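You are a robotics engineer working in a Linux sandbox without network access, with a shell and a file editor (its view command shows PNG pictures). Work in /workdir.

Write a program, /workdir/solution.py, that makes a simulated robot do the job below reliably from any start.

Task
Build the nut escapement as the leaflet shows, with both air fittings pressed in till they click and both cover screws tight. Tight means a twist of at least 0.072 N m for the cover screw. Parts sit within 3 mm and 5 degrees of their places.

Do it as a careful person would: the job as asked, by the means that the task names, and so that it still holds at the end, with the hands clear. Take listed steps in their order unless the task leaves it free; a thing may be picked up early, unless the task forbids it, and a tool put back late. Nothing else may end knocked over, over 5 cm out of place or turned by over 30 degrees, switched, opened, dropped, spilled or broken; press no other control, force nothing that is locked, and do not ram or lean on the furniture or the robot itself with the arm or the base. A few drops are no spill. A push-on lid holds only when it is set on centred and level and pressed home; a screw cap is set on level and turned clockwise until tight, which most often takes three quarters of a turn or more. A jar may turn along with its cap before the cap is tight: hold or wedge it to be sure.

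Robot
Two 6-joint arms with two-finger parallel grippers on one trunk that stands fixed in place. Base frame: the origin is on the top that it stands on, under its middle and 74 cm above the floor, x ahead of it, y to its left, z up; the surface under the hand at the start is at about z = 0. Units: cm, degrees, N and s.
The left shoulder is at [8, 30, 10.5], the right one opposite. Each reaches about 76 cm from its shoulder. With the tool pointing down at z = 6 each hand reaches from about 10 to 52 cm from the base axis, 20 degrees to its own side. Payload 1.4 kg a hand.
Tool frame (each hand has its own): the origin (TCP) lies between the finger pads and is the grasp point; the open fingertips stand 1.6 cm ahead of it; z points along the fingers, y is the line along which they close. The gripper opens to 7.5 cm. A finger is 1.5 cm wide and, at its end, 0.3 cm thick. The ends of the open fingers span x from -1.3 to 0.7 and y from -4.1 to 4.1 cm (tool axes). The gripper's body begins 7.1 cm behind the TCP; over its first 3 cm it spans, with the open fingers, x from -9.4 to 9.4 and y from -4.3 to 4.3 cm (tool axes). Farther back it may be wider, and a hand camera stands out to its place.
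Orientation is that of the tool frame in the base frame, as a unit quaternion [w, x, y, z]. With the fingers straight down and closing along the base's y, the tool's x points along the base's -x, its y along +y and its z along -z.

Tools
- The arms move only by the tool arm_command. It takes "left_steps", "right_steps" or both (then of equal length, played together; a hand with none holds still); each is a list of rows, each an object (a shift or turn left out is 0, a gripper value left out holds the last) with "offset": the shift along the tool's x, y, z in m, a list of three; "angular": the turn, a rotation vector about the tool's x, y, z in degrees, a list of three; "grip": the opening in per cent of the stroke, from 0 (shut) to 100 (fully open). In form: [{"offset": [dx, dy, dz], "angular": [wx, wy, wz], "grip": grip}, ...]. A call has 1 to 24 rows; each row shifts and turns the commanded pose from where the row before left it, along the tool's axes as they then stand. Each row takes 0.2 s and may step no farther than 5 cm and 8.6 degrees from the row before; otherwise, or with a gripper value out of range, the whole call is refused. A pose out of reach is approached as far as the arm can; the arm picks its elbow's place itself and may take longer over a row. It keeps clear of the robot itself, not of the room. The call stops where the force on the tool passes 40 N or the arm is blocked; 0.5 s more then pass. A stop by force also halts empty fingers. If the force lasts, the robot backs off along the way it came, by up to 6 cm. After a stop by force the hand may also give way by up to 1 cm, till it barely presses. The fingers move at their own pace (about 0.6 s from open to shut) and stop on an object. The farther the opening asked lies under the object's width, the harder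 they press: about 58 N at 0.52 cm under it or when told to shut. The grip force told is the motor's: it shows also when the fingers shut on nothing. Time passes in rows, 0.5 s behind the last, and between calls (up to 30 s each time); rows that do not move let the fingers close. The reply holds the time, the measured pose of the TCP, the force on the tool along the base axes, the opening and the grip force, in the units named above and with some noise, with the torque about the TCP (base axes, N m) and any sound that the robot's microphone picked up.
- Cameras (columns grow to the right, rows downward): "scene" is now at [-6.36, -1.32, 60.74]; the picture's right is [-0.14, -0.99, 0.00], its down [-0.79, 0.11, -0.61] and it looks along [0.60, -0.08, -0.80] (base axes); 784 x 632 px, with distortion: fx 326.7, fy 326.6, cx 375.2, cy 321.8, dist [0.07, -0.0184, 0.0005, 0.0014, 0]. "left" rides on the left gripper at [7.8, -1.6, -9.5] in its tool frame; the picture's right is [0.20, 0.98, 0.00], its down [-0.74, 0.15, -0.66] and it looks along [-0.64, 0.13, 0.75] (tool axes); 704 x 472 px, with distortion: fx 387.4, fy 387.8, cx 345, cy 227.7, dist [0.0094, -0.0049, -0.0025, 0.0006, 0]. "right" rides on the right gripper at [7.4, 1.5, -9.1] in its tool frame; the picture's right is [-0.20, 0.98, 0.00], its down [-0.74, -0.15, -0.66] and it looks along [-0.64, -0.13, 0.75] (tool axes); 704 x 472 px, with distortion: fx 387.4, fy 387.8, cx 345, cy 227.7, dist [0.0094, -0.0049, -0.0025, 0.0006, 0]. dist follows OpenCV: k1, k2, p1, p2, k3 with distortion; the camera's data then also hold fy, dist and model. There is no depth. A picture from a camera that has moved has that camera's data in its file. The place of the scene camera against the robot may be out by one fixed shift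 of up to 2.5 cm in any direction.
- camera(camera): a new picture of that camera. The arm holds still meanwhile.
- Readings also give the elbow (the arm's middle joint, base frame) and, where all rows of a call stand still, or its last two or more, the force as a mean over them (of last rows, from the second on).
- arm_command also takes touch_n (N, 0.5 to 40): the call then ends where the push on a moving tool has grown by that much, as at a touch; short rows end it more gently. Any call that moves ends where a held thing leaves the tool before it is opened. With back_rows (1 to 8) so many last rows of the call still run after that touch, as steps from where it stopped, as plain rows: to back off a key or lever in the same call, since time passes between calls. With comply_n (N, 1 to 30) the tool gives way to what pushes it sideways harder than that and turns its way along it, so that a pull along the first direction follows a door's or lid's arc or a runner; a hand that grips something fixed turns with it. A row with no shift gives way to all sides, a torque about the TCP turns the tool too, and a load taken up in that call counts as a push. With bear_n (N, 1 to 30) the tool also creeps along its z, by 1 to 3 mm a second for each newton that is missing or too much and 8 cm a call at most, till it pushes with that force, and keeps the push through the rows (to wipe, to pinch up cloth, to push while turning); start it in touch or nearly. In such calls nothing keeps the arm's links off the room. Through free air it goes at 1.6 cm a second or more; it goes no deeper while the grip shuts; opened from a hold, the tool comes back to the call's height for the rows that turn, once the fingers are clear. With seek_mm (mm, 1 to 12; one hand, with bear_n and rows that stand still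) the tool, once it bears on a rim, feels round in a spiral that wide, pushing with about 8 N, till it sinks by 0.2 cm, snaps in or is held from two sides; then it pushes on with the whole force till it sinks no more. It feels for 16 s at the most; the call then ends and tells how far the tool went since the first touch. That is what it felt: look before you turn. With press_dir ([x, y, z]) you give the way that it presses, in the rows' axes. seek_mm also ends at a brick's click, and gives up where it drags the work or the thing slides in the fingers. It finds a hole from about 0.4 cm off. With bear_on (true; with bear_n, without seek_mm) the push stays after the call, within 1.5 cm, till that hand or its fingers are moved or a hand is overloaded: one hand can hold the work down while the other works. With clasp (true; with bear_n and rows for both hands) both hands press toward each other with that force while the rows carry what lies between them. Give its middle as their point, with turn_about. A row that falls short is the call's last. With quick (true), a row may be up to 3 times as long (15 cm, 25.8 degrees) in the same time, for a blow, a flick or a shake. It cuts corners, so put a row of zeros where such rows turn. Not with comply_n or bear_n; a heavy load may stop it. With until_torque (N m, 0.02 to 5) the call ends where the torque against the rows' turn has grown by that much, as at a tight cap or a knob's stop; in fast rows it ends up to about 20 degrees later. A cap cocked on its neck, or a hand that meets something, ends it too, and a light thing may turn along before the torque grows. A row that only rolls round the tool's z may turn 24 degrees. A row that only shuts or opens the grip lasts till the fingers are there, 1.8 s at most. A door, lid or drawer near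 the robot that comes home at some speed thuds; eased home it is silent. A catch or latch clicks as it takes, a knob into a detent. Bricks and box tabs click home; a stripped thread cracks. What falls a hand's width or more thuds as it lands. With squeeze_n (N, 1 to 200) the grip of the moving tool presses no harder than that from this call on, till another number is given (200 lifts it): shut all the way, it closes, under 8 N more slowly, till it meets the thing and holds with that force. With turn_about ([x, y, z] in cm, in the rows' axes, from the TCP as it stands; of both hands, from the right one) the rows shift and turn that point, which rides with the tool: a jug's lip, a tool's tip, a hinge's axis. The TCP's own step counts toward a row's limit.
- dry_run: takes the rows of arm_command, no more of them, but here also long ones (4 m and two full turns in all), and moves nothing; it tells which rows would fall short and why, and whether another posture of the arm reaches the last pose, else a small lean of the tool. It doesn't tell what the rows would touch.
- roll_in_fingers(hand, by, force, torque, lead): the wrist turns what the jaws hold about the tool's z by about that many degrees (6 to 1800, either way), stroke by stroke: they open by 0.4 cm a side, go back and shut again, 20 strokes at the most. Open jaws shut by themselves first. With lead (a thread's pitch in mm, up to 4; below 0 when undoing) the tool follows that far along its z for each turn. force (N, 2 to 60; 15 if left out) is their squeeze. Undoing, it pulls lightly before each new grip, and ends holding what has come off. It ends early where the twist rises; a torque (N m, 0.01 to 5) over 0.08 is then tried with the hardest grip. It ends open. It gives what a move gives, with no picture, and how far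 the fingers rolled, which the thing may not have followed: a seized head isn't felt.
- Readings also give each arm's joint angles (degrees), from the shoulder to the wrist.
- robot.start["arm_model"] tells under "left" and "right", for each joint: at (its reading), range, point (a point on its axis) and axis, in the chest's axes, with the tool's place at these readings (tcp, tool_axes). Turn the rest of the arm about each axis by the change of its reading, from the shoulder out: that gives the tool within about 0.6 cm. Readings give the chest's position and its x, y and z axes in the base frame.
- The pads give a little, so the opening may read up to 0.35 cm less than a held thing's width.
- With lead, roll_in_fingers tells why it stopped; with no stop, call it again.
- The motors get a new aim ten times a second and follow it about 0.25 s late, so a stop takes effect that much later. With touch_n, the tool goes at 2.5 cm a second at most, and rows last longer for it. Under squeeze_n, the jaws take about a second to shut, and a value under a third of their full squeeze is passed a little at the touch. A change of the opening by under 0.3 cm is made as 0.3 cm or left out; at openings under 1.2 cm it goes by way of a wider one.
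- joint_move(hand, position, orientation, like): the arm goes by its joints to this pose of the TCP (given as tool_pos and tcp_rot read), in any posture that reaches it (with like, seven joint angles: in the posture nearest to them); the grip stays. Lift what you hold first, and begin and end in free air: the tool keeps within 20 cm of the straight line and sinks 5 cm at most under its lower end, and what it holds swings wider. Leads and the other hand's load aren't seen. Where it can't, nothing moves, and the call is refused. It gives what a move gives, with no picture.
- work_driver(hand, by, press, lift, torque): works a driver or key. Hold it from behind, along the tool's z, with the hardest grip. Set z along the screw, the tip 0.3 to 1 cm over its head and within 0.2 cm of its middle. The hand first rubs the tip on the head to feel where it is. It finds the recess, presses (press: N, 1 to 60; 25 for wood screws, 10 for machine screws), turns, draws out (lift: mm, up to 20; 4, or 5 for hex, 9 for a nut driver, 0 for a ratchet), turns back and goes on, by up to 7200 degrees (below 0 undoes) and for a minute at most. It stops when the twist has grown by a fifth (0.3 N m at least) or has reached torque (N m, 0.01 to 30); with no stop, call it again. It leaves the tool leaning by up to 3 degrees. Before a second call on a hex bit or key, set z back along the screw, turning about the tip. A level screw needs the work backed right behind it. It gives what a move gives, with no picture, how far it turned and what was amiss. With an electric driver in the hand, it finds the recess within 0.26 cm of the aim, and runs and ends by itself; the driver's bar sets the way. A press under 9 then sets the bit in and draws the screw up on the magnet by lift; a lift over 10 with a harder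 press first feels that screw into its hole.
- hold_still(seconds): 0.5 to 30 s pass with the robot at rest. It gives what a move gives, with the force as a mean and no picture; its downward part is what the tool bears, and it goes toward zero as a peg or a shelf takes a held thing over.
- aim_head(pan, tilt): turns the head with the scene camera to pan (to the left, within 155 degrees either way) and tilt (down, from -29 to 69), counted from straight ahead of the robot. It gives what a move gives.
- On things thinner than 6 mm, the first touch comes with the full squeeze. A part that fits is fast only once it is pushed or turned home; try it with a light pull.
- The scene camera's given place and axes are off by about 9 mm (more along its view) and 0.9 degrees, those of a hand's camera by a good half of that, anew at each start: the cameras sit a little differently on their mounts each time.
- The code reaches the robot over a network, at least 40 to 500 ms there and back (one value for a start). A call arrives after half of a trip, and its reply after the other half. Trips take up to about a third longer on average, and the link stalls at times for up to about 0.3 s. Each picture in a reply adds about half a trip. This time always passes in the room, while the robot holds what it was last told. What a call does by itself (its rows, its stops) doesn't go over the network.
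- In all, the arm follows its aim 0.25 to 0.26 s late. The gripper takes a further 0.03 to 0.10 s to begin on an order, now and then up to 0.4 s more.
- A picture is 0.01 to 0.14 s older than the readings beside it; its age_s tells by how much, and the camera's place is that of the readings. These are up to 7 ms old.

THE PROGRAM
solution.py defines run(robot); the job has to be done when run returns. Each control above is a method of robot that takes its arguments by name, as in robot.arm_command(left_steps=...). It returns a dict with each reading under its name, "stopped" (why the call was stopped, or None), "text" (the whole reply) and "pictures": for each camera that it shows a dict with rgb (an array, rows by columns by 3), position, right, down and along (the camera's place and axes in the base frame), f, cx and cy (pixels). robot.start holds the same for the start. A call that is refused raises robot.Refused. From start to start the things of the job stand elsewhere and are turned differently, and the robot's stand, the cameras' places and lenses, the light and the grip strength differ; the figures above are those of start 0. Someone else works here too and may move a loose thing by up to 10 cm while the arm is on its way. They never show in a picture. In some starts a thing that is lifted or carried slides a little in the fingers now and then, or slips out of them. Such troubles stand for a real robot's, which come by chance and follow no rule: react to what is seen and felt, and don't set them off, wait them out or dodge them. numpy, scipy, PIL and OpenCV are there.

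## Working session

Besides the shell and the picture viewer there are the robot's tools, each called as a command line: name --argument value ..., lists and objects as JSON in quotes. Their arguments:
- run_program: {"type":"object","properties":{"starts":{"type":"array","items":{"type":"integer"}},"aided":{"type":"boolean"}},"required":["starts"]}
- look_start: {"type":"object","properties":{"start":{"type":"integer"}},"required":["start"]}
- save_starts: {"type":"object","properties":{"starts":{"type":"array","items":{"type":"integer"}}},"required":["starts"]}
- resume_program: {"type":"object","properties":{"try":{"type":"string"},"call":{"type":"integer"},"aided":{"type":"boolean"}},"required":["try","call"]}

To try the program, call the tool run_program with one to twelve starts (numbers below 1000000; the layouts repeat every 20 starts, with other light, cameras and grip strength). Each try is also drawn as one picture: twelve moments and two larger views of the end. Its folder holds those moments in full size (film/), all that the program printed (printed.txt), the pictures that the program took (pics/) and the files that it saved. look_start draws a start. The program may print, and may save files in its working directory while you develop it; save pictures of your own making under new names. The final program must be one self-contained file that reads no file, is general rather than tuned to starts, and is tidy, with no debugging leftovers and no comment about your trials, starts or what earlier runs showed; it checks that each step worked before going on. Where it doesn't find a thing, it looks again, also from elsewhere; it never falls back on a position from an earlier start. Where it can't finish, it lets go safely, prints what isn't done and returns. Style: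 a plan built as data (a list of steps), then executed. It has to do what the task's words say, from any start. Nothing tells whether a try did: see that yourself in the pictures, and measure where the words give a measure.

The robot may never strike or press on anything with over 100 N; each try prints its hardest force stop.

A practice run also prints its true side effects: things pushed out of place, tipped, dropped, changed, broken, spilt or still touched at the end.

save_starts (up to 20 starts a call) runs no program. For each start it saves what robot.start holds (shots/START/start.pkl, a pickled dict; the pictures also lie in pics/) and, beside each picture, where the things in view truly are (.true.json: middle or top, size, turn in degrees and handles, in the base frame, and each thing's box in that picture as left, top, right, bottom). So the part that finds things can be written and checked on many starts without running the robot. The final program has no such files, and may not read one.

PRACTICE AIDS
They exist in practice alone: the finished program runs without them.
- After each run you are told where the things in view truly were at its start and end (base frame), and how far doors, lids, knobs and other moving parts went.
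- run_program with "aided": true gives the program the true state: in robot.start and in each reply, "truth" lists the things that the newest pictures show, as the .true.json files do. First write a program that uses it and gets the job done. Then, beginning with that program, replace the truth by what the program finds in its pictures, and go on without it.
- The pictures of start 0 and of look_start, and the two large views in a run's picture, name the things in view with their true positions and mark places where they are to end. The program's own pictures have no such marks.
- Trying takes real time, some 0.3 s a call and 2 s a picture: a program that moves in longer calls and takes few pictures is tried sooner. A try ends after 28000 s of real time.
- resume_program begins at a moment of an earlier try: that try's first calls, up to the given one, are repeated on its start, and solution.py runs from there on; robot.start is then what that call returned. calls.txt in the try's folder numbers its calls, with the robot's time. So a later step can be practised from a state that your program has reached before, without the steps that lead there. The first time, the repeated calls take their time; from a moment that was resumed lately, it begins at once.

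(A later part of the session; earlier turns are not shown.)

```bash
cd /workdir/dev; cat d_arm.py
```

```text
from a_geom import *


# ---------------------------------------------------------------------------
# The arms: joint angles are azimuth, shoulder, elbow, pitch, side and roll
# ---------------------------------------------------------------------------

SHOULDER_REACH, UPPER_ARM, FOREARM, WRIST_LINK, FOREARM_BEND = 2.0, 26.4, 25.22, 7.4, 13.78
WRIST_TO_TCP = np.array([4.4, 0.0, 16.63])
JOINT_LOW = np.array([-125.0, -45.0, 28.0, -86.0, -80.0, -116.0])
JOINT_HIGH = np.array([125.0, 110.0, 150.0, 86.5, 80.0, 116.0])
STROKE = 7.5
AZIMUTH_PLAY = 0.2
FRICTION_LAG = np.array([0.35, 0.85, 0.9, 0.65, 0.5, 0.55])
STIFFNESS = np.array([1.4, 1.4, 1.4, 0.175, 0.175, 0.175])
ROW_SHIFT, ROW_TURN, ROWS_PER_CALL = 4.5, 8.0, 24


class Setback(Exception):
    """Something didn't work out, and the step has to be tried again."""


def link_frames(shoulder, q):
    """The frame of each joint and, last, that of the TCP."""
    steps = (shift(*shoulder) @ turn(Z, q[0]),
             shift(SHOULDER_REACH) @ turn(Y, q[1]),
             shift(z=UPPER_ARM) @ turn(Y, q[2] - FOREARM_BEND),
             shift(z=FOREARM) @ turn(Y, q[3] + FOREARM_BEND),
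             shift(z=WRIST_LINK) @ turn(X, q[4]),
             turn(Z, q[5]),
             shift(*WRIST_TO_TCP))
    return list(itertools.accumulate(steps, np.matmul))


def tool_pose(shoulder, q):
    return link_frames(shoulder, q)[-1]


def joint_angles(shoulder, tool):
    """The joint angles for one tool pose or an array of them; out of reach, the elbow comes out straight."""
    axes = tool[..., :3, :3]
    wrist = tool[..., :3, 3] - axes @ WRIST_TO_TCP - shoulder
    azimuth = np.arctan2(wrist[..., 1], wrist[..., 0])
    cos, sin = np.cos(azimuth)[..., None], np.sin(azimuth)[..., None]
    outward = cos * axes[..., 0, :] + sin * axes[..., 1, :]
    across = cos * axes[..., 1, :] - sin * axes[..., 0, :]
    pitch = np.arctan2(outward[..., 2], axes[..., 2, 2]) % (2 * np.pi)
    reach = np.hypot(wrist[..., 0], wrist[..., 1]) - SHOULDER_REACH - WRIST_LINK * np.sin(pitch)
    height = wrist[..., 2] - WRIST_LINK * np.cos(pitch)
    bend = np.arccos(np.clip((reach ** 2 + height ** 2 - UPPER_ARM ** 2 - FOREARM ** 2)
                             / (2 * UPPER_ARM * FOREARM), -1.0, 1.0))
    lean = np.arctan2(reach, height) - np.arctan2(FOREARM * np.sin(bend), UPPER_ARM + FOREARM * np.cos(bend))
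    elbow = bend + math.radians(FOREARM_BEND)
    return np.degrees(np.stack([azimuth, lean, elbow, pitch - lean - elbow,
                                -np.arcsin(np.clip(across[..., 2], -1.0, 1.0)),
                                np.arctan2(across[..., 0], across[..., 1])], axis=-1))


def joint_margin(q):
    return np.minimum(q - JOINT_LOW, JOINT_HIGH - q).min(axis=-1)


def joint_effects(shoulder, q, point):
    """What a degree at each joint does to a point on the tool (cm) and to its orientation (degrees)."""
    frames = link_frames(shoulder, q)
    axes = np.array([frame[:3, column] for frame, column in zip(frames, (2, 1, 1, 1, 0, 2))])
    levers = point - np.array([frame[:3, 3] for frame in frames[:6]])
    return np.vstack([np.radians(np.cross(axes, levers)).T, axes.T])


def row_between(start, goal):
    step = np.round(twist_of(inverse(start) @ goal), 7)
    return {"offset": (step[:3] / 100).tolist(), "angular": step[3:].tolist()}


class Arm:
    """One arm. 'joints' is where the motors are and 'aim' where they are told to be."""

    def __init__(self, robot, side, errors):
        self.robot, self.side, self.errors = robot, side, errors
        points = np.array(robot.start["arm_model"][side]["point"]) + robot.start["chest position"]
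        self.shoulder = np.array([points[0, 0], points[0, 1], points[1, 2]])
        self.outward = 1.0 if side == "left" else -1.0
        self.joints, self.play = None, 0.0
        self.read(robot.start)
        self.aim, self.aim_known = self.joints.copy(), False
        self.lag = np.c_[np.zeros(6), FRICTION_LAG]
        self.lag_spread = np.array([np.diag([0.3, 0.25 * friction]) ** 2 for friction in FRICTION_LAG])
        self.camera = self.stated_camera = inverse(self.reading) @ stated_pose(robot.start["pictures"][side])
        self.held, self.heard = None, ""

    def read(self, reply):
        w, x, y, z = reply[self.side + "_tcp_rot"]
        self.reading = pose(reply[self.side + "_tool_pos"], Rotation.from_quat([x, y, z, w]).as_matrix())
        joints = joint_angles(self.shoulder, self.reading)
        told = np.delete(reply[self.side + "_joint angles"], 2) - 90.0 * np.eye(6)[4]
        told[[0, 4, 5]] *= -self.outward
        sharpness = joint_effects(self.shoulder, joints, self.reading[:3, 3]) * np.array([[4.0]] * 3 + [[1.0]] * 3)
        joints += np.linalg.solve(sharpness.T @ sharpness + np.eye(6), told - joints)
        self.note(joints)
        self.reply, self.opening = reply, reply[self.side + "_opening"]
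        self.force = np.array(reply[self.side + "_wrist_force"])

    def read_picture(self, picture):
        """The arm may have crept since the last reply, and the camera's data tell where to."""
        self.reading = stated_pose(picture) @ inverse(self.stated_camera)
        self.note(joint_angles(self.shoulder, self.reading))

    def note(self, joints):
        if self.joints is not None:
            self.play = float(np.clip(self.play + self.joints[0] - joints[0], -AZIMUTH_PLAY, AZIMUTH_PLAY))
            self.errors.drift(self.side, joints - self.joints)
        self.joints = joints

    def links(self):
        return self.joints + self.play * np.eye(6)[0]

    def true_pose(self, links=None, errors=None):
        lasting, passing, mount, hand = (self.errors.values if errors is None else errors)[ERRORS[self.side]].reshape(4, 6)
        q = (self.links() if links is None else links) + lasting + passing
        return shift(*self.shoulder) @ from_twist(mount) @ tool_pose(np.zeros(3), q) @ from_twist(hand)

    def links_for(self, tool):
        lasting, passing, mount, hand = self.errors.values[ERRORS[self.side]].reshape(4, 6)
        plain = inverse(shift(*self.shoulder) @ from_twist(mount)) @ tool @ inverse(from_twist(hand))
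        return joint_angles(np.zeros(3), plain) - lasting - passing

    def links_near(self, tool):
        """Link angles for that place of the TCP, with the tool leaning outward as far as the wrist needs it."""
        sideways = np.cross(unit((tool[:3, 3] - self.shoulder) * (1, 1, 0)), Z)
        for _ in range(8):
            links = self.links_for(tool)
            excess = max(links[3] - JOINT_HIGH[3], JOINT_LOW[2] - links[2]) + 1.5
            if excess < 0.3:
                break
            tool = pose(tool[:3, 3], rotation(sideways * min(0.4 * excess, 6.0)) @ tool[:3, :3])
        return np.clip(links, JOINT_LOW, JOINT_HIGH)

    def give(self, point, force):
        """By how much the joints yield when a point on the tool pushes with that force."""
        return math.degrees(0.01) * force @ joint_effects(self.shoulder, self.joints, apply(self.reading, point))[:3] / STIFFNESS

    def call(self, control, **arguments):
        try:
            reply = getattr(self.robot, control)(**arguments)
        except self.robot.Refused as refusal:
            self.aim, self.aim_known = self.joints.copy(), False
            raise Setback(f"the {self.side} arm refused a move") from refusal
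        self.read(reply)
        self.heard += reply["text"]
        if reply["stopped"] or control != "arm_command":
            self.aim, self.aim_known = self.joints.copy(), False
        return reply

    def jump(self, aim):
        """Sets the aim outright; rows only count on from the last one."""
        aim = np.clip(aim, JOINT_LOW, JOINT_HIGH)
        goal = tool_pose(self.shoulder, aim)
        x, y, z, w = Rotation.from_matrix(goal[:3, :3]).as_quat()
        try:
            reply = self.call("joint_move", hand=self.side, position=goal[:3, 3].tolist(), orientation=[w, x, y, z])
        except Setback:
            return
        if not reply["stopped"]:
            self.aim, self.aim_known = aim, True

    def send(self, aims, opening=None, **options):
        """Plays the aims, a row each or more where a step is too long. False if the robot stopped short."""
        rows, last = [], tool_pose(self.shoulder, self.aim)
        aims = np.clip(aims, JOINT_LOW - 1.0, JOINT_HIGH + 1.0)
        for aim in aims:
            goal = tool_pose(self.shoulder, aim)
            whole = twist_of(inverse(last) @ goal)
            count = max(1, math.ceil(norm(whole[:3]) / (ROW_SHIFT + 0.4)), math.ceil(norm(whole[3:]) / (ROW_TURN + 0.5)))
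            for index in range(count):
                following = between(last, goal, 1.0 / (count - index))
                rows.append(row_between(last, following))
                last = following
        if opening is not None:
            rows[0]["grip"] = float(np.clip(100 * opening / STROKE, 0, 100))
        self.aim = aims[-1]
        for first in range(0, len(rows), ROWS_PER_CALL):
            steps = {self.side + "_steps": rows[first:first + ROWS_PER_CALL]}
            if self.call("arm_command", **steps, **options)["stopped"]:
                return False
        return True

    def meets_robot(self, tool):
        """Whether the way to that pose is barred by the robot itself."""
        row = row_between(tool_pose(self.shoulder, self.aim), tool_pose(self.shoulder, self.links_for(tool)))
        return "would meet" in self.robot.dry_run(**{self.side + "_steps": [row]})["text"]

    def grip(self, opening, **options):
        return self.send([self.aim] * 2, opening, **options)

    def follow(self, path, opening=None, rest=1):
        """Takes the links along a path, each motor aimed ahead by what friction and play take up."""
        aims, links, lead, play = [], self.links(), self.aim - self.joints, self.play
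        start, way = self.joints, np.zeros(6)
        for following in path:
            moving = np.abs(following - links) > 0.015
            way = np.where(moving, np.sign(following - links), way)
            lead = np.where(moving, self.lag[:, 0] + way * self.lag[:, 1], lead)
            play = -AZIMUTH_PLAY * way[0] if moving[0] else play
            links = np.where(moving, following, links)
            aims.append(links + lead - play * np.eye(6)[0])
        return self.send(aims + aims[-1:] * rest, opening), way * (np.abs(self.joints - start) > 0.12)

    def learn_lag(self, way, noise):
        """Each joint rests short of its aim by a sag under load plus or minus its friction; both are filtered."""
        self.lag_spread += np.diag([0.5 * noise, 0.1 * noise]) ** 2
        for joint in np.flatnonzero(way):
            row, spread = np.array([1.0, way[joint]]), self.lag_spread[joint]
            gain = spread @ row / (row @ spread @ row + noise ** 2)
            self.lag[joint] += gain * np.clip(self.aim[joint] - self.joints[joint] - row @ self.lag[joint], -1.5, 1.5)
            self.lag_spread[joint] = spread - np.outer(gain, row @ spread)
        self.lag[:, 1] = np.clip(self.lag[:, 1], 0.4 * FRICTION_LAG, 2.0 * FRICTION_LAG)

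    def change_load(self):
        self.lag[:, 0] = 0.0
        self.lag_spread[:, 0, 0] += 0.6 ** 2

    def travel(self, corners, opening=None):
        """Goes through free air from one set of link angles to the next."""
        path, last = [], self.links()
        for corner in corners:
            frames = [tool_pose(self.shoulder, last + (corner - last) * share) for share in np.linspace(0, 1, 5)]
            steps = np.array([twist_of(inverse(a) @ b) for a, b in zip(frames, frames[1:])])
            count = math.ceil(4 * max(np.linalg.norm(steps[:, :3], axis=1).max() / ROW_SHIFT,
                                      np.linalg.norm(steps[:, 3:], axis=1).max() / ROW_TURN, 0.01))
            path += list(np.linspace(last, corner, count + 1)[1:])
            last = corner
        if not self.aim_known:
            self.jump(self.joints)
        done, way = self.follow(path, opening)
        if done and np.abs(self.links() - last).max() > 3.5:
            self.jump(last)
        elif done:
            self.learn_lag(way, 0.25)
        return done

    def glide(self, goal, step=1.5, opening=None, free=True):
        """Takes the tool straight to a pose; 'free' tells that it touches nothing there."""
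        start = self.true_pose()
        whole = twist_of(inverse(start) @ goal)
        count = max(1, math.ceil(norm(whole[:3]) / step), math.ceil(norm(whole[3:]) / (3 * step)))
        path = [self.links_near(between(start, goal, (index + 1) / count)) for index in range(count)]
        done, way = self.follow(path, opening)
        if done and free:
            self.learn_lag(way, 0.15)
        return done

    def miss(self, goal, point):
        """How far a point on the tool, and the tool's orientation, are from where the goal has them."""
        here = self.true_pose()
        return np.r_[apply(goal, point) - apply(here, point), rotation_vector(goal @ inverse(here))]

    def trim(self, goal, point, tolerance, tries=5):
        """Brings the tool to a pose within the tolerances, moving as few joints as will do."""
        for _ in range(tries):
            miss = self.miss(goal, point) / tolerance
            if np.abs(miss).max() < 1.0:
                return True
            effects = joint_effects(self.shoulder, self.links(), apply(self.reading, point)) / tolerance[:, None]
            options = []
            for chosen in itertools.product((0.0, 1.0), repeat=6):
                used = effects * chosen
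                step = np.linalg.solve(used.T @ used + 0.05 * np.eye(6), used.T @ miss)
                unsure = (used ** 2).sum(axis=0) @ np.array([0.1, 0.07, 0.07, 0.05, 0.05, 0.05]) ** 2
                options.append((((miss - used @ step) ** 2).sum() + 0.5 * unsure + 0.02 * sum(chosen), tuple(step)))
            step = np.array(min(options[1:])[1])
            before = self.joints
            done, way = self.follow([self.links() + step], rest=2)
            if not done:
                return False
            self.learn_lag(way, 0.08)
            stuck = (np.abs(step) > 0.03) & (way == 0) & (np.abs(self.joints - before) < 0.4 * np.abs(step))
            self.lag += 0.05 * stuck[:, None] * np.c_[np.sign(step), np.ones(6)]
        return np.abs(self.miss(goal, point) / tolerance).max() < 1.0


def stated_pose(picture):
    axes = np.array([picture["right"], picture["down"], picture["along"]]).T
    return pose(picture["position"], Rotation.from_matrix(axes).as_matrix())


# ---------------------------------------------------------------------------
# What the readings and the cameras' data get wrong, learnt from the pictures
# ---------------------------------------------------------------------------

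ERRORS = {"left": slice(0, 24), "right": slice(24, 48), "scene": slice(48, 54), "base": slice(54, 57)}
PASSING_SPREAD = [0.1, 0.08, 0.1, 0.2, 0.2, 0.3]
ARM_SPREAD = ([1.2, 0.7, 0.7, 2.0, 2.0, 2.0] + PASSING_SPREAD + [0.4, 0.5, 0.15, 0.6, 0.5, 0.4]
              + [0.06, 0.06, 0.15, 0.4, 0.3, 0.4])


class Errors:
    """A Kalman filter over the scene camera's offset, the base's place and, for each arm, the lasting and the
    passing offsets of its joints and those of its mount and its hand."""

    def __init__(self):
        self.values = np.zeros(57)
        self.spread = np.diag(np.square(ARM_SPREAD * 2 + [1.8] * 3 + [0.9] * 3 + [4.0, 4.0, 5.0]))

    def loosen(self, name, amounts):
        index = ERRORS[name].start + np.arange(len(amounts))
        self.spread[index, index] += np.square(amounts)

    def drift(self, side, motion):
        share, kept = math.exp(-(0.2 + norm(motion)) / 20), np.ones(len(self.values))
        kept[ERRORS[side]][6:12] = share
        self.values, self.spread = self.values * kept, self.spread * np.outer(kept, kept)
        self.loosen(side, np.r_[0.003 * np.sqrt(np.abs(motion)), math.sqrt(1 - share ** 2) * np.array(PASSING_SPREAD)])

    def slopes(self, predict):
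        """How a predicted pose depends on each error."""
        back, steps = inverse(predict(self.values)), 0.01 * np.eye(len(self.values))
        return np.array([twist_of(back @ predict(self.values + step)) / 0.01 for step in steps]).T

    def update(self, slopes, prior, change, posterior):
        """A large correction leaves some doubt behind, since the slopes hold for small ones only."""
        gain = self.spread @ slopes.T @ np.linalg.inv(prior)
        self.values = self.values + gain @ change
        self.spread = self.spread - gain @ (prior - posterior) @ gain.T + np.diag(np.square(0.1 * gain @ change))
```

```bash
cd /workdir/dev; cat e_world.py
```

```text
from c_vision import *
from d_arm import *


# ---------------------------------------------------------------------------
# The things of the job
# ---------------------------------------------------------------------------

UPRIGHT, ON_REST = np.eye(4), shift(z=1.2)
ON_SIDE = [turn(axis, angle) for axis in (Y, X) for angle in (90, -90)]


def raised(poses, height):
    return shift(z=height) @ poses


def lying(shape, tipped):
    return shift(z=-apply(tipped, shape.corners)[:, 2].min()) @ tipped


class Thing:
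    """'period' is the turn about its own z that changes nothing. 'stances' are its usual ways to lie, 'tips' rare ones."""

    def __init__(self, name, shape, period, stances=(UPRIGHT,), tips=(), stands=True):
        self.name, self.shape, self.period = name, shape, period
        self.stances, self.odd_stances = stances, [lying(shape, tip) for tip in tips]
        self.stable = [UPRIGHT] * stands + [stance for stance in (*stances, *self.odd_stances) if tilt_of(stance) > 80]
        self.pose, self.stance, self.last_spot, self.on_base, self.confirmed = None, None, None, None, False

    @property
    def fitted(self):
        return self.on_base is not None

    @property
    def middle(self):
        return apply(self.pose, self.shape.middle)

    @property
    def top(self):
        return apply(self.pose, self.shape.corners)[:, 2].max()

    def guess(self):
        """The pose, set exactly into the stance that it has; a round thing that lies anyhow is rolled like its stance."""
        if self.stance is None and self.period <= 60 and tilt_of(self.pose) > 45:
            return max((self.pose @ turn(Z, angle) for angle in range(0, 360, self.period)), key=lambda rolled: rolled[2, 1])
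        if self.stance is None:
            return self.pose
        moved = self.pose @ inverse(self.stance)
        return flat(*moved[:2, 3], yaw=yaw_of(moved)) @ self.stance

    def nearest_turn(self, other):
        """Of the poses that are as good as its own, the one most like the other."""
        turns = [self.pose @ turn(Z, angle) for angle in range(0, 360, self.period if self.period > 60 else 1)]
        return max(turns, key=lambda turned: np.trace(turned[:3, :3].T @ other[:3, :3]))

    def sink(self, base, depth):
        self.on_base = shift(z=-depth) @ self.on_base
        self.pose = base.pose @ self.on_base

    def forget(self):
        self.last_spot = self.middle if self.pose is not None else self.last_spot
        self.pose, self.on_base, self.confirmed = None, None, False


def make_things():
    """Large and boldly coloured things come first, so that they can't be taken for the small ones."""
    rail, fitting, screw = strip_shape(1.5, 0.97, [0], "grey"), fitting_shape(), screw_shape()
    on_flat, leaning = [lying(fitting, turn(X, 88))], [turn(Y, angle) for angle in (-11, 11, -22, 22)]
    things = [Thing("base", base_shape(), 360),
              Thing("leaflet", leaflet_shape(), 360),
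              Thing("guide", guide_shape(), 180, tips=ON_SIDE[:1]),
              Thing("driver", driver_shape(), 360),
              Thing("plate", strip_shape(4.8, 0.77, span(1.65), "brass"), 180, (ON_REST, UPRIGHT), leaning[:1]),
              Thing("stand", stand_shape(), 360),
              Thing("first rail", rail, 180, (ON_REST, UPRIGHT), ON_SIDE[2:3] + leaning[:1]),
              Thing("second rail", rail, 180, (ON_REST, UPRIGHT), ON_SIDE[2:3] + leaning[:1]),
              Thing("cover", cover_shape(), 360, (UPRIGHT, ON_REST), leaning + [turn(X, 15), turn(X, -15)]),
              Thing("plate rest", rest_shape(15.0), 180),
              Thing("cover rest", rest_shape(6.0), 180),
              Thing("holder", holder_shape(), 180),
              Thing("shuttle", shuttle_shape(), 360, tips=ON_SIDE[:2]),
              Thing("cylinder", cylinder_shape(), 360, tips=ON_SIDE[:2]),
              Thing("sensor", sensor_shape(), 60, tips=[turn(X, 92)]),
              Thing("first fitting", fitting, 60, on_flat, stands=False),
              Thing("second fitting", fitting, 60, on_flat, stands=False),
              Thing("first screw", screw, 10, [shift(z=0.45)], [turn(X, 87)], stands=False),
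              Thing("second screw", screw, 10, [shift(z=0.45)], [turn(X, 87)], stands=False)]
    return {thing.name: thing for thing in things}


def arm_shape(arm, with_hand):
    """The mount and the links of an arm in the base frame, on the large side."""
    x, y, z = arm.shoulder
    joints = [frame[:3, 3] for frame in link_frames(arm.shoulder, arm.links())]
    shape = Shape().box((x - 4.5, x + 4.5), (y - 11, y + 11), (0, 0.5), "dark").rod((x, y, 0), (x, y, z + 5), 6.0, "dark")
    for a, b, radius in zip(joints[1:3 + with_hand], joints[2:5], (5.0, 5.5, 4.5)):
        for start, end in itertools.pairwise(np.linspace(a - 3 * unit(b - a), b + 4 * unit(b - a), 4)):
            shape.rod(start, end, radius, "dark")
    return shape.add(hand_shape(round(arm.opening, 1)), arm.true_pose()) if with_hand else shape


# ---------------------------------------------------------------------------
# Keeping track of where the things are
# ---------------------------------------------------------------------------

GRIPPER_BODY_ROW = 385
LEVEL = spread_of(0.6, 0.6, 0.05, 0.35, 0.35, 6.0)
LOOSE = spread_of(0.6, 0.6, 0.6, 6.0, 6.0, 6.0)
ANYHOW = spread_of(0.8, 0.8, 0.8, 13.0, 13.0, 8.0)
FIXED = spread_of(0.03, 0.03, 0.03, 0.1, 0.1, 0.08)
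LEVELS = (0.5, 1.2, 1.8, 2.6, 3.5, 4.4)
TABLE = np.stack(np.meshgrid(np.arange(-2.0, 66.0), np.arange(-75.0, 76.0), [0.0], indexing="ij"), axis=-1)[:, :, 0]


class Shot:
    """A picture from an arm's camera or, with no arm, from the scene camera."""

    def __init__(self, data, mat, errors, arms, arm=None):
        self.picture, self.errors, self.arm, self.stated = Picture(data, mat), errors, arm, stated_pose(data)
        self.screens = []
        if arm:
            self.links, self.picture.blind[GRIPPER_BODY_ROW:] = arm.links(), 1
            self.screens.append((jaws_shape(round(arm.opening, 2)), inverse(arm.camera)))
            if arm.held:
                self.screens.append((arm.held.thing.shape, inverse(arm.camera) @ arm.held.pose))
        for other in arms:
            self.picture.blind |= self.picture.silhouette(arm_shape(other, other is not arm), inverse(self.camera()), 2)
        self.blind = np.max([self.picture.blind] + [self.picture.silhouette(*screen, 2) for screen in self.screens], axis=0)
        self.slopes = errors.slopes(self.camera)

    def camera(self, values=None):
        values = self.errors.values if values is None else values
        if self.arm:
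            return self.arm.true_pose(self.links, values) @ self.arm.camera
        return self.stated @ from_twist(values[ERRORS["scene"]])


class Sighting:
    """The fit of a shape that should lie at the guess, give or take the freedom and the errors."""

    def __init__(self, shot, view, guess, freedom, tries=1, start=None, stance=None, is_base=False):
        self.shot, self.view, self.stance, back = shot, view, stance, inverse(shot.camera())
        self.expected = back @ guess
        self.slopes = -carrier(self.expected) @ shot.slopes
        if is_base:
            self.slopes[:, ERRORS["base"]] = np.eye(6)[:, [0, 1, 5]]
        self.prior = self.slopes @ shot.errors.spread @ self.slopes.T + freedom
        if start is None:
            self.match = best_fit([view], self.expected, self.prior, tries)
        else:
            self.match = fit([view], back @ start, self.expected, self.prior, 0.5 * view.scale(back @ start))
        self.change = twist_of(inverse(self.expected) @ self.match.seen)
        self.inner, self.outer = view.colouring(self.match.seen)
        self.score = 0.55 * self.match.support + 0.33 * self.inner + 0.12 * self.outer
        self.merit = self.score * (0.75 + 0.25 * self.match.in_sight)
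        self.good = self.score > 0.68 and self.inner > 0.4 and self.match.in_sight > 0.3
        self.clear = self.good and self.score > 0.76 and self.match.support > (0.83 if view.shape.radius > 3 else 0.7)

    @property
    def pose(self):
        return self.shot.camera() @ self.match.seen

    def teach(self):
        self.shot.errors.update(self.slopes, self.prior, self.change, self.match.spread)


def planar(freedom, placed):
    """A spread that is told along the table's axes, in the axes of a thing placed so."""
    return carried(freedom, pose(matrix=placed[:3, :3]))


class World:
    def __init__(self, robot):
        self.robot, self.errors, self.things = robot, Errors(), make_things()
        self.arms = [Arm(robot, side, self.errors) for side in ("left", "right")]
        self.base, self.base_anchor = self.things["base"], None
        self.screws = [self.things["first screw"], self.things["second screw"]]
        self.mats = {name: mat_tone(data["rgb"]) for name, data in robot.start["pictures"].items()}
        self.bare = np.zeros(TABLE.shape[:2], bool)

    def known(self, *without):
        return [thing for thing in self.things.values() if thing.pose is not None and thing not in without]

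    def view(self, shot, thing, placed):
        back = inverse(shot.camera())
        eye, middle = shot.camera()[:3, 3], apply(placed, thing.shape.middle)
        screens = [(other.shape, back @ other.pose) for other in self.known(thing)
                   if norm(np.cross(other.middle - eye, unit(middle - eye))) < other.shape.radius + thing.shape.radius]
        return View(shot.picture, thing.shape, shot.screens + screens)

    def taken(self, shot, *without):
        back = inverse(shot.camera())
        layers = [shot.picture.silhouette(thing.shape, back @ thing.pose, 1) for thing in self.known(*without)]
        return np.max(layers + [shot.blind], axis=0)

    def map_table(self, shot):
        """Notes where the picture shows the bare mat."""
        points = apply(inverse(shot.camera()), TABLE.reshape(-1, 3))
        pixels = shot.picture.project(points)
        shown = shot.picture.shows(pixels) & (shot.picture.at(shot.blind, pixels) == 0) & (points[:, 2] > 0.3 * np.linalg.norm(points, axis=1))
        bare = shot.picture.at(shot.picture.colours[COLOUR_INDEX["mat"]], pixels) > 0.3
        shown &= bare | (shot.picture.at(self.taken(shot), pixels) == 0)
        self.bare = np.where(shown, bare, self.bare.ravel()).reshape(self.bare.shape)

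    def on_table(self, spot, margin):
        ys = TABLE[0, self.bare.sum(axis=0) > 10, 1]
        return 3 - margin < spot[0] < 68 + margin and ys.min() + 3 - margin < spot[1] < ys.max() - 3 + margin

    def sight(self, shot, thing, guess, stance):
        """Fits a thing in the stance guessed or, where that is clearly better, lying anyhow."""
        view = self.view(shot, thing, guess)
        best = Sighting(shot, view, guess, LOOSE if stance is None else planar(LEVEL, guess), start=guess, stance=stance)
        if shot.arm and thing.shape.radius > 3 and best.score > 0.5 and (best.score < 0.88 or stance is None):
            loose = Sighting(shot, view, best.pose, LOOSE, 4)
            best = loose if loose.merit > best.merit + 0.03 or stance is None else best
        if best.stance is None:
            middle = apply(best.pose, thing.shape.middle)
            level = min(thing.stances, key=lambda each: abs(apply(each, thing.shape.middle)[2] - middle[2]))
            guess = flat(*middle[:2], yaw=yaw_of(best.pose @ inverse(level))) @ shift(*-apply(level, thing.shape.middle)[:2]) @ level
            lying_level = Sighting(shot, view, guess, planar(LEVEL, guess), start=guess, stance=level)
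            if lying_level.merit > best.merit - 0.03 and surprise(lying_level.change, lying_level.prior) < 30:
                return lying_level
        return best

    def search(self, shot, thing, allowed, stances):
        """The best sighting of a thing in one of the stances on the allowed part of the table, if it is a good one."""
        search, options = Search(shot.picture, shot.camera(), self.taken(shot, thing), shot.blind), [(0.0, None)]
        for rank, stance in enumerate(stances):
            period = thing.period if tilt_of(stance) < 1 else 360
            for guess in search.candidates(thing.shape, stance, period, allowed, 4):
                sighting = self.sight(shot, thing, guess, None if 3 < tilt_of(stance) < 80 else stance)
                plain = thing not in self.screws or sighting.match.in_sight > 0.7 and sighting.outer > 0.6
                options.append((sighting.good * plain * (sighting.merit - 0.02 * (rank > 0)), sighting))
        return max(options, key=lambda option: option[0])[1]

    def clashes(self, thing, placed):
        """Whether a thing placed so would hang in the air or lie partly inside the table or another thing."""
        points = apply(placed, thing.shape.skin[0])
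        gaps = np.min([points[:, 2]] + [other.shape.gap(apply(inverse(other.pose), points)) for other in self.known(thing)], axis=0)
        return gaps.min() > 1.0 or (gaps < -0.25).mean() > 0.1

    def search_on_top(self, shot, thing, allowed):
        """The best sighting of a thing that has fallen onto others and lies anyhow, if it is a good one."""
        unlike = [other for other in self.known() if other.shape is not thing.shape]
        search, rough = Search(shot.picture, shot.camera(), self.taken(shot, thing, *unlike), shot.blind), []
        for level, stance in itertools.product(LEVELS, thing.stable):
            props = [(other.middle, other.shape.radius + thing.shape.radius / 2) for other in self.known(thing) if other.top > level - 0.3]

            def propped(spot, margin):
                return allowed(spot, margin) and any(norm((spot - middle)[:2]) < reach + margin for middle, reach in props)

            for guess in search.candidates(thing.shape, raised(stance, level), thing.period if stance is UPRIGHT else 360, propped, 2):
                rough.append(Sighting(shot, self.view(shot, thing, guess), guess, LOOSE, start=guess))
        for _ in range(2):
            rough = sorted(rough, key=lambda each: self.clashes(thing, each.pose) - each.merit)[:3]
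            rough += [Sighting(shot, each.view, each.pose, ANYHOW, 10) for each in rough if not each.clear]
        return max((each for each in rough if each.good and not self.clashes(thing, each.pose)), key=lambda each: each.merit, default=None)

    def seek(self, shot, thing, allowed, wanted, best=None):
        """Searches for a thing as it usually lies and, if it is wanted, in rarer and rarer ways till it shows clearly."""
        searches = [(0.02, self.search, thing.stances), (0.06, self.search, thing.odd_stances), (0.04, self.search_on_top)]
        for lead, search, *stances in searches[:1 + wanted * (1 + bool(shot.arm))]:
            other = None if best and best.clear else search(shot, thing, allowed, *stances)
            if other and not (best and best.good and best.merit + lead > other.merit):
                best = other
        if best and best.good:
            self.accept(thing, best)
        else:
            thing.forget()

    def accept(self, thing, sighting):
        if sighting.shot.arm and sighting.stance is not None and sighting.score > 0.85 and thing.shape.radius > 3:
            sighting.teach()
        thing.pose, thing.stance = sighting.pose, sighting.stance
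        thing.confirmed = sighting.view.scale(sighting.match.seen) > 11
        if thing.name == "holder":
            for screw, x in zip(self.screws, span(2.2)):
                if screw.last_spot is None and not screw.confirmed:
                    screw.pose, screw.stance = thing.pose @ shift(x) @ screw.stances[0], screw.stances[0]

    def check(self, shot, thing, wanted=True):
        """Looks whether a thing is still about where it was, and forgets it if not."""
        if thing.fitted:
            return self.locate_base(shot) and self.locate_fitted(shot, thing)
        middle = thing.middle
        sighting = self.sight(shot, thing, thing.guess(), thing.stance) if thing.confirmed or thing in self.screws else None
        self.seek(shot, thing, lambda spot, margin: norm((spot - middle)[:2]) < 3 + margin, wanted, sighting)

    def in_sight(self, shot, thing):
        seen = inverse(shot.camera()) @ thing.pose
        view = self.view(shot, thing, thing.pose)
        return view.scale(seen) > 11 and view.edges(seen)[4] > 0.5

    def missing(self):
        held = [arm.held.thing for arm in self.arms if arm.held]
        return [thing for thing in self.things.values() if thing.pose is None and thing not in held]

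    def find(self, shot, things, wanted=None):
        for thing in things:
            if thing is wanted or thing not in self.screws:
                self.seek(shot, thing, self.on_table, thing is wanted)

    def review(self, shot, wanted=None):
        """Brings what is known of the loose things up to date with a hand camera's picture."""
        for thing in self.known(self.base, self.things["leaflet"]):
            if thing is wanted or not (thing.fitted or thing in self.screws) and self.in_sight(shot, thing):
                self.check(shot, thing, thing is wanted)
        self.find(shot, self.missing(), wanted)
        self.map_table(shot)

    def blank_spots(self):
        """Points to look at: those with the most table about them that is neither bare nor known come first."""
        blank = ~self.bare
        for thing in self.known():
            blank &= np.linalg.norm(TABLE - thing.middle, axis=2) > thing.shape.radius + 1
        spots = [np.array([x, self.base.middle[1] + y, 0.0]) for x in (16, 32, 47) for y in (-36, -18, 0, 18, 36)]
        return sorted(spots, key=lambda spot: -(blank & (np.abs(TABLE - spot).max(axis=2) < 9)).sum())

    # -- The base and what is on it -------------------------------------------

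    def anchor_base(self, sighting):
        self.base_anchor = flat(*sighting.pose[:2, 3], yaw=yaw_of(sighting.pose))
        self.errors.values[ERRORS["base"]] = 0.0
        self.errors.loosen("base", (4.0, 4.0, 5.0))
        self.take_base(self.sight_base(sighting.shot, sighting.pose))

    def base_guess(self):
        x, y, yaw = self.errors.values[ERRORS["base"]]
        return self.base_anchor @ flat(x, y, yaw=yaw)

    def sight_base(self, shot, start=None):
        guess = self.base_guess()
        return Sighting(shot, self.view(shot, self.base, guess), guess, FIXED, 1, start, is_base=True)

    def take_base(self, sighting):
        sighting.teach()
        self.base.pose = sighting.pose if sighting.shot.arm else self.base_guess()
        for thing in self.known():
            thing.pose = self.base.pose @ thing.on_base if thing.fitted else thing.pose

    def locate_base(self, shot):
        sighting = self.sight_base(shot)
        if sighting.match.support < 0.72 or norm(sighting.change[:3]) > 0.8:
            middle, search = self.base.middle, Search(shot.picture, shot.camera(), shot.blind, shot.blind)
            starts = search.candidates(self.base.shape, UPRIGHT, 360, lambda spot, margin: norm(spot - middle) < 9 + margin, 4)
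            sighting = max([sighting] + [self.sight_base(shot, start) for start in starts], key=lambda each: each.merit)
        if sighting.match.support > 0.55:
            self.take_base(sighting)
        return sighting.match.support > 0.55

    def locate_fitted(self, shot, thing):
        """Measures where within its play a fitted thing lies."""
        view = self.view(shot, thing, thing.pose)
        match = best_fit([view], inverse(shot.camera()) @ thing.pose, spread_of(0.04, 0.04, 0.02, 0.1, 0.1, 0.5))
        if match.support > 0.6:
            self.fix(thing, shot.camera() @ match.seen)

    def fix(self, thing, placed):
        thing.pose, thing.on_base = placed, inverse(self.base.pose) @ placed

    def shows(self, shot, thing, seat):
        """Whether the picture shows the thing in that seat, and else where near it; None if it isn't there."""
        view, back = self.view(shot, thing, seat), inverse(shot.camera())
        snug, loose = (best_fit([view], back @ seat, spread, tries) for spread, tries in
                       ((spread_of(0.05, 0.05, 0.03, 0.3, 0.3, 0.6 if thing.period > 60 else 20), 3),
                        (spread_of(0.2, 0.2, 0.6, 4.0, 4.0, 4.0 if thing.period > 60 else 20), 8)))
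        if snug.support > max(loose.support - 0.1, 0.55) and norm(twist_of(inverse(back @ seat) @ snug.seen)[:3]) < 0.22:
            return True, shot.camera() @ snug.seen
        return False, shot.camera() @ loose.seen if loose.support > 0.7 and view.colouring(loose.seen)[0] > 0.5 else None

    def sits(self, shot, thing, seats):
        """Whether the picture shows the thing in one of the seats; if so it counts as fitted."""
        seat = seats[0] if thing.pose is None else max(seats, key=lambda each: np.trace(each[:3, :3].T @ thing.pose[:3, :3]))
        fits, placed = self.shows(shot, thing, seat)
        thing.forget()
        thing.pose, thing.stance, thing.confirmed = placed, None, placed is not None
        if fits:
            self.fix(thing, placed)
        return fits
```

```bash
cd /workdir/dev; cat f_plan.py
```

```text
from e_world import *


# ---------------------------------------------------------------------------
# Room for the hand: ways through the air, viewpoints and grasps
# ---------------------------------------------------------------------------

FINGERTIP = 1.47
PAD = np.array([0.12, 0.0, FINGERTIP - 0.55])
TIP_CORNERS = np.array([(0.72, 0.0, FINGERTIP), (-0.46, 0.0, FINGERTIP)])
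TIP_ROOM = 0.1
PICK_GAP, RELEASE_GAP, TURNING_GAP = 1.0, 0.6, 1.8
PARKED = np.array([52.0, -20.0, 118.0, 60.0, 0.0, 0.0])
SHOULDER = Shape().rod((0, 0, 0), (0, 0, 17), 4.6, "dark").box(span(4.8), span(11.3), (0, 0.8), "dark")
MAST = Shape().rod((-4, 0, 0), (-4, 0, 4), 6.0, "dark").rod((-4, 0, 0), (-5, 0, 60), 3.0, "dark")


@functools.lru_cache(maxsize=None)
def hand_points(opening):
    """Points of the hand, and the room that each of them needs."""
    points = np.vstack([np.vstack([block.corners, block.skin(0.25 - 0.11 * block.corners[:, 2].mean())[0]])
                        for block in hand_shape(opening).blocks])
    return points, 0.08 + 0.065 * (FINGERTIP - points[:, 2])


class Room:
    """What stands in the way of one arm."""

    def __init__(self, world, arm):
        self.arm = arm
        self.tall = [(MAST, np.eye(4))] + [(SHOULDER, shift(*other.shoulder[:2])) for other in world.arms]
        self.things = world.known()
        self.tall += [(thing.shape, thing.pose) for thing in self.things if thing.name == "leaflet"]
        self.height = 1.3 + max([5.1] + [thing.top for thing in self.things if thing.name != "leaflet"])

    def ease(self, tool, opening, moved=None, moved_to=None):
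        """How many times the room it needs the hand has, at the fingertips and farther up."""
        local, needs = hand_points(round(opening, 1))
        points = apply(tool, local)
        gaps = points[:, 2].copy()
        for shape, placed in self.tall + [(thing.shape, moved_to if thing is moved else thing.pose) for thing in self.things]:
            near = np.linalg.norm(points - apply(placed, shape.middle), axis=1) < shape.radius + 3
            if near.any():
                gaps[near] = np.minimum(gaps[near], shape.gap(apply(inverse(placed), points[near])))
        return (gaps / needs).min(), (gaps / needs)[needs > 0.4].min()

    def outline(self):
        """The corners of the hand and of what it holds."""
        corners = hand_shape(round(self.arm.opening, 1)).corners
        held = self.arm.held
        return np.vstack([corners, apply(held.pose, held.thing.shape.corners)]) if held else corners

    def airy(self, tool, points):
        return all(shape.gap(apply(inverse(where) @ tool, points)).min() > 3.5 for shape, where in self.tall)

    def hover(self, tool):
        """Link angles that hold the tool over all things, as like that pose as the arm and the room allow."""
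        corners, points = self.outline(), np.vstack([self.outline(), hand_points(STROKE)[0][::5]])
        outward = unit((tool[:3, 3] - self.arm.shoulder) * (1, 1, 0))
        for back in (0, 2, -2, 4, -4, 7, -7, 10, 15, 20):
            tools = np.array([pose(tool[:3, 3] - back * outward, rotation(np.cross(outward, Z) * lean) @ tool[:3, :3])
                              for lean in range(0, 60, 3)])
            tools[:, 2, 3] += np.maximum(self.height - (tools[:, 2, :3] @ corners.T).min(axis=1) - tools[:, 2, 3], 0)
            links = self.arm.links_for(tools)
            links[:, 5] = np.clip(links[:, 5], JOINT_LOW[5] + 2, JOINT_HIGH[5] - 2)
            for index in np.flatnonzero(joint_margin(links) > 1.5)[:1]:
                if self.airy(tools[index], points):
                    return links[index]
        return PARKED * (self.arm.outward, 1, 1, 1, 1, 1)

    def way(self, start, goal):
        """Link angles on a way over all things from one hovering pose to another."""
        count = 1 + int(np.abs(goal - start)[:5].max() / 10)
        return [self.hover(self.arm.true_pose(links)) for links in np.linspace(start, goal, count + 1)[1:-1]] + [goal]

    def viewpoint(self, point, distance, roll=0.0, slant=0.0):
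        """Link angles from which the camera has the point in view beside the fingers, and how poor that view is."""
        arm, options = self.arm, []
        azimuth = math.degrees(math.atan2(*(point - arm.shoulder)[1::-1]))
        for lean, spin, farther in itertools.product((-20, -10, 0, 10, 20, 30), (0, 35, -35, 70, -70), (0.8, 1, 1.25, 1.6, 2)):
            facing = turn(Z, azimuth) @ turn(Y, 180 - lean) @ turn(Z, wrap(roll + spin))
            sight = (facing @ arm.camera)[:3, :3] @ unit((0, -0.17, 1))
            tool = shift(*(point - farther * distance * sight - (facing @ arm.camera)[:3, 3])) @ facing
            links = arm.links_for(tool)
            if joint_margin(links) > 2 and links[2] < 135 and apply(tool, self.outline())[:, 2].min() > self.height:
                options.append((abs(angle_between(sight, -Z) - slant) / 30 + abs(spin) / 70 + 3 * abs(math.log(farther)), len(options), tool))
        for cost, _, tool in sorted(options):
            if self.airy(tool, hand_points(STROKE)[0]):
                return arm.links_for(tool), cost
        return None, math.inf


class Grip:
    """Where the pads meet a thing, the direction in which they close, the width between them and how the thing
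    moves as they do, all in its own frame."""

    def __init__(self, point, axis, width, cost=0.0, settling=UPRIGHT, floor=0.0):
        self.point, self.axis, self.width = np.array(point, float), np.array(axis, float), width
        self.cost, self.settling, self.floor = cost, settling, floor


def round_grips(height, width, cost=0.0):
    return [Grip((0, 0, height), rotation(Z * angle) @ X, width, cost) for angle in range(0, 180, 15)]


def strip_grips(height, width):
    return [Grip((x, 0, height), Y, width, 0.25 * x * x) for x in (0, 2, -2, 4, -4)]


ONTO_EDGE = shift(z=2.4) @ turn(X, 2) @ shift(z=-2.4) @ turn(Z, 30)
GRIPS = {"plate": strip_grips(0.4, 4.8),
         "rail": strip_grips(0.5, 1.5),
         "cover": strip_grips(0.4, 4.8) + [Grip((2.6, 0, 1.3), axis, 1.88, 4.0, floor=0.77) for axis in (X, Y)],
         "guide": [Grip((0, y, 0.9), X, 2.0, abs(y)) for y in (0, 2, -2)] + [Grip((0, 0, 0.9), Y, 6.0, 1.0)],
         "shuttle": [Grip((0, 0.36, 2.5), X, 2.4), Grip((0, 0.36, 2.75), X, 2.4, 1.0), Grip((0, -2.75, 2.5), X, 2.4, 3.0),
                     Grip((0, 2.3, 0.5), X, 2.4, 3.0), Grip((0, -1.1, 1.9), Y, 4.4, 1.5)],
         "cylinder": [Grip((0, y, 1.7), X, 3.0, 1.5 * abs(y + 0.2)) for y in (-0.2, 1.2, -1.4)]
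         + [Grip((x, 0, 1.6), Y, 4.4, 3.0) for x in span(1.4)],
         "sensor": round_grips(4.0, 1.36) + round_grips(2.8, 1.2, 2.5),
         "screw": round_grips(3.65, 0.88),
         "fitting": [Grip((0, 0, height), X, 1.28, 3 * abs(height - 1.6), ONTO_EDGE) for height in (1.6, 1.3, 1.9)]
         + [Grip((aside, 0, 1.35), Z, 2.7, 1.0 + abs(aside)) for aside in (0, 0.35, -0.35)]}
TIPS, LEANS = (0, 10, -10, 20, -20, 30, -30, 40, -40, 50, -50), (0, 12, -12, 24, -24)


class Grasp:
    """One arm's hold on a thing: 'tool' is the pose of the tool in the thing's frame. It is 'square' if the pads lie flat."""

    def __init__(self, arm, grip, tool, cost=0.0, square=True):
        self.arm, self.grip, self.tool, self.cost, self.square = arm, grip, tool, cost, square


def grasps_of(thing, arms, placed, grips=None):
    """The grasps on a thing that lies so: its grips, each with the tool tipped and leaning by various angles."""
    up = placed[2, :3] if tilt_of(placed) > 45 else Z
    floor = (thing.shape.corners @ up).min()
    for grip, way, tip, lean in itertools.product(grips or GRIPS[thing.name.split()[-1]], (1, -1), TIPS, LEANS):
        if abs(grip.axis @ up) > 0.52 or lean and (abs(grip.axis @ up) > 0.2 or grip.width * abs(lean) > 60):
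            continue
        down = unit(grip.axis * (grip.axis @ up) - up)
        axes = np.array([np.cross(way * grip.axis, down), way * grip.axis, down]).T @ rotation(X * lean) @ rotation(Y * tip)
        tool = pose(grip.point - axes @ PAD, axes)
        for normal, level in ((up, floor), (Z, grip.floor)):
            lowest = (apply(tool, TIP_CORNERS) @ normal).min() - (grip.width + PICK_GAP) / 2 * abs(axes[:, 1] @ normal)
            tool[:3, 3] += normal * max(level + TIP_ROOM - lowest, 0.0) * (normal is up or tilt_of(placed) < 45)
        slid = max(apply(inverse(tool), grip.point)[2] - FINGERTIP + 0.1, 0.0)
        if slid < 0.25:
            for arm in arms:
                yield Grasp(arm, grip, tool, grip.cost + (tip / 28) ** 2 + abs(lean) / 3 + 10 * slid, lean == 0)


def circling(point, yaws):
    """Tool poses that point straight down, with the middle of the fingertips at that point."""
    return np.array([flat(*point, yaw) @ turn(Y, 180) @ shift(-PAD[0], 0, -FINGERTIP) for yaw in yaws])


class Planner:
    """Chooses grasps and spots. 'failed' lists the arms and link angles at which something went wrong."""

    def __init__(self, world):
        self.world, self.failed = world, []

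    def rooms(self):
        return {arm: Room(self.world, arm) for arm in self.world.arms}

    def strain(self, arm, tools, rise=2.5):
        """What the joint limits and earlier failures cost at these tool poses and when lifting from them."""
        links = arm.links_for(tools)
        margin = np.minimum(joint_margin(links), joint_margin(arm.links_for(raised(tools, rise))) + 2.0)
        costs = 8.0 / np.maximum(margin, 1.0) + np.maximum(links[..., 2] - 128, 0) / 8
        costs = costs + sum(4.0 * (np.abs(links - other).max(axis=-1) < 14) for each, other in self.failed if each is arm)
        return np.where((margin > 3.5) & (tools[..., 2, 2] < -0.5), costs, math.inf)

    def within_reach(self, thing, placed, grips=None):
        """The grasps on a thing placed so and their costs, the cheapest first."""
        options = []
        for arm in self.world.arms:
            grasps = list(grasps_of(thing, [arm], placed, grips))
            costs = self.strain(arm, placed @ np.array([grasp.tool for grasp in grasps]).reshape(-1, 4, 4))
            options += [(grasp.cost + cost, grasp) for cost, grasp in zip(costs, grasps) if cost < math.inf]
        return sorted(options, key=lambda option: option[0])

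    def crowding(self, room, thing, grasp, placed, gap):
        tips, body = room.ease(placed @ grasp.tool, min(grasp.grip.width + gap, STROKE), thing, placed)
        return 2.0 / body if tips >= 1.0 else math.inf

    def pick_crowding(self, room, thing, grasp, placed):
        roomy = self.crowding(room, thing, grasp, placed, PICK_GAP)
        return roomy if roomy < math.inf else 2.0 + self.crowding(room, thing, grasp, placed, RELEASE_GAP)

    def seat_cost(self, room, thing, grasp, seats, rise):
        """The cost of the best of the seats for that grasp, and its index."""
        tools = seats @ grasp.tool
        sight = (tools @ grasp.arm.camera)[:, 2, 2]
        costs = self.strain(grasp.arm, tools, rise) + 6.0 * np.maximum(sight + 0.6, 0)
        options = [(costs[index] + self.crowding(room, thing, grasp, seats[index], RELEASE_GAP), index)
                   for index in np.argsort(costs)[:8] if costs[index] < math.inf]
        return min(options, key=lambda option: option[0], default=(math.inf, 0))

    def next_move(self, thing, seats, rise):
        """A grasp and where it takes the thing: to one of the seats, or else to a spot on the table that leads there."""
        rooms, placed = self.rooms(), thing.guess()
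        starts, best = [], (math.inf, None, None)
        for cost, grasp in self.within_reach(thing, placed):
            if cost > best[0] or len(starts) > 150:
                break
            cost += self.pick_crowding(rooms[grasp.arm], thing, grasp, placed)
            starts += [(cost, grasp)] * bool(cost < math.inf)
            if grasp.square and cost < best[0]:
                more, index = self.seat_cost(rooms[grasp.arm], thing, grasp, seats, rise)
                best = min(best, (cost + more, grasp, seats[index]), key=lambda move: move[0])
        if best[0] > 7.0:
            staged = self.staging(thing, placed, sorted(starts, key=lambda start: start[0]), seats, rise)
            if staged[0] < best[0]:
                return staged[1], staged[2], False
        return best[1], best[2], True

    def better_hold(self, arm, seats, rise):
        """A spot on the table for the held thing, if its hold no longer suits its seats and a new one would."""
        thing, grasp = arm.held.thing, arm.held.grasp(arm)
        if self.seat_cost(Room(self.world, arm), thing, grasp, seats, rise)[0] < 8.0:
            return None
        return self.staging(thing, arm.true_pose() @ arm.held.pose, [(0.0, grasp)], seats, rise)[2]

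    def from_above(self, thing, grips, spent):
        """The grasp on a standing thing that can press hardest on it; it closes another way than the spent ones."""
        rooms, placed, options = self.rooms(), thing.pose, []
        for cost, grasp in self.within_reach(thing, placed, grips):
            if grasp.cost < 0.6:
                arm, links = grasp.arm, grasp.arm.links_for(placed @ grasp.tool)
                levers = joint_effects(arm.shoulder, links, apply(tool_pose(arm.shoulder, links), PAD))[2]
                cost += 3 * norm(levers / STIFFNESS) + sum(4 * (axis @ placed[:3, :3] @ grasp.grip.axis) ** 2 for axis in spent)
                options.append((cost, len(options), grasp))
        return next((grasp for _, _, grasp in sorted(options)
                     if self.crowding(rooms[grasp.arm], thing, grasp, placed, PICK_GAP) < math.inf), None)

    def stroke(self, thing, point):
        """The arm and the tool's yaws for the longest clockwise stroke about a screw whose head is to end at that point."""
        yaws = np.arange(360, -200, -8)
        tools, options = circling(point + 0.5 * Z, yaws), []
        for arm in self.world.arms:
            room, links = Room(self.world, arm), arm.links_for(tools)
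            margins = np.minimum(joint_margin(links), joint_margin(arm.links_for(raised(tools, 2.5))) + 3)
            margins *= [margin > 5 and room.ease(tool, TURNING_GAP)[0] > 1 for margin, tool in zip(margins, tools)]
            options += [(count + margins[first:first + count].min() / 5, arm, yaws[first:first + count])
                        for first in range(45) for count in (25, 19, 13, 7) if margins[first:first + count].min() > 5]
        return max(options, default=(0, None, None), key=lambda option: option[0])[1:]

    def staging(self, thing, placed, starts, seats, rise):
        """The cost, first grasp and spot for taking a thing to its seat by way of the table, as it lies or stood up."""
        rooms, best = self.rooms(), (math.inf, None, None)
        space = cv2.distanceTransform(np.pad(self.world.bare, 1).astype(np.uint8), cv2.DIST_L2, 5)[1:-1:2, 1:-1:2]
        spots, space = TABLE[::2, ::2][space > thing.shape.radius + 2], space[space > thing.shape.radius + 2]
        alike = int(np.argmax([stance[2, :3] @ placed[2, :3] for stance in thing.stable]))
        for stance in (thing.stable[index] for index in {0, alike}):
            stance = shift(*(-apply(stance, thing.shape.middle) * (1, 1, 0))) @ stance
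            usable = [(cost, grasp) for cost, grasp in starts if (stance @ grasp.tool)[2, 2] < -0.6
                      and apply(stance @ grasp.tool, TIP_CORNERS)[:, 2].min() > 0.08][:10]
            ends = [(grasp.cost + self.seat_cost(rooms[grasp.arm], thing, grasp, seats, rise)[0], grasp)
                    for grasp in grasps_of(thing, self.world.arms, stance) if usable and grasp.square and grasp.cost < 5]
            ends = sorted((end for end in ends if end[0] < math.inf), key=lambda end: end[0])[:8]
            if not ends or not len(spots):
                continue
            poses = np.repeat([[turn(Z, yaw) @ stance for yaw in range(0, 360, 20)]], len(spots), axis=0)
            poses[:, :, :3, 3] += spots[:, None]
            costs = (5.0 / (space - thing.shape.radius) + np.linalg.norm(spots - placed[:3, 3], axis=1) / 40)[:, None]
            first, second = (np.array([cost + self.strain(grasp.arm, poses @ grasp.tool) for cost, grasp in options])
                             for options in (usable, ends))
            costs = costs + first.min(axis=0) + second.min(axis=0)
            for index in zip(*np.unravel_index(np.argsort(costs, axis=None)[:300], costs.shape)):
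                cost = costs[index]
                if cost + 1.0 < best[0]:
                    grasps = [options[table[:, index[0], index[1]].argmin()][1] for options, table in ((usable, first), (ends, second))]
                    cost += sum(self.crowding(rooms[grasp.arm], thing, grasp, poses[index], PICK_GAP) for grasp in grasps)
                    best = min(best, (cost, grasps[0], poses[index]), key=lambda move: move[0])
        return best
```

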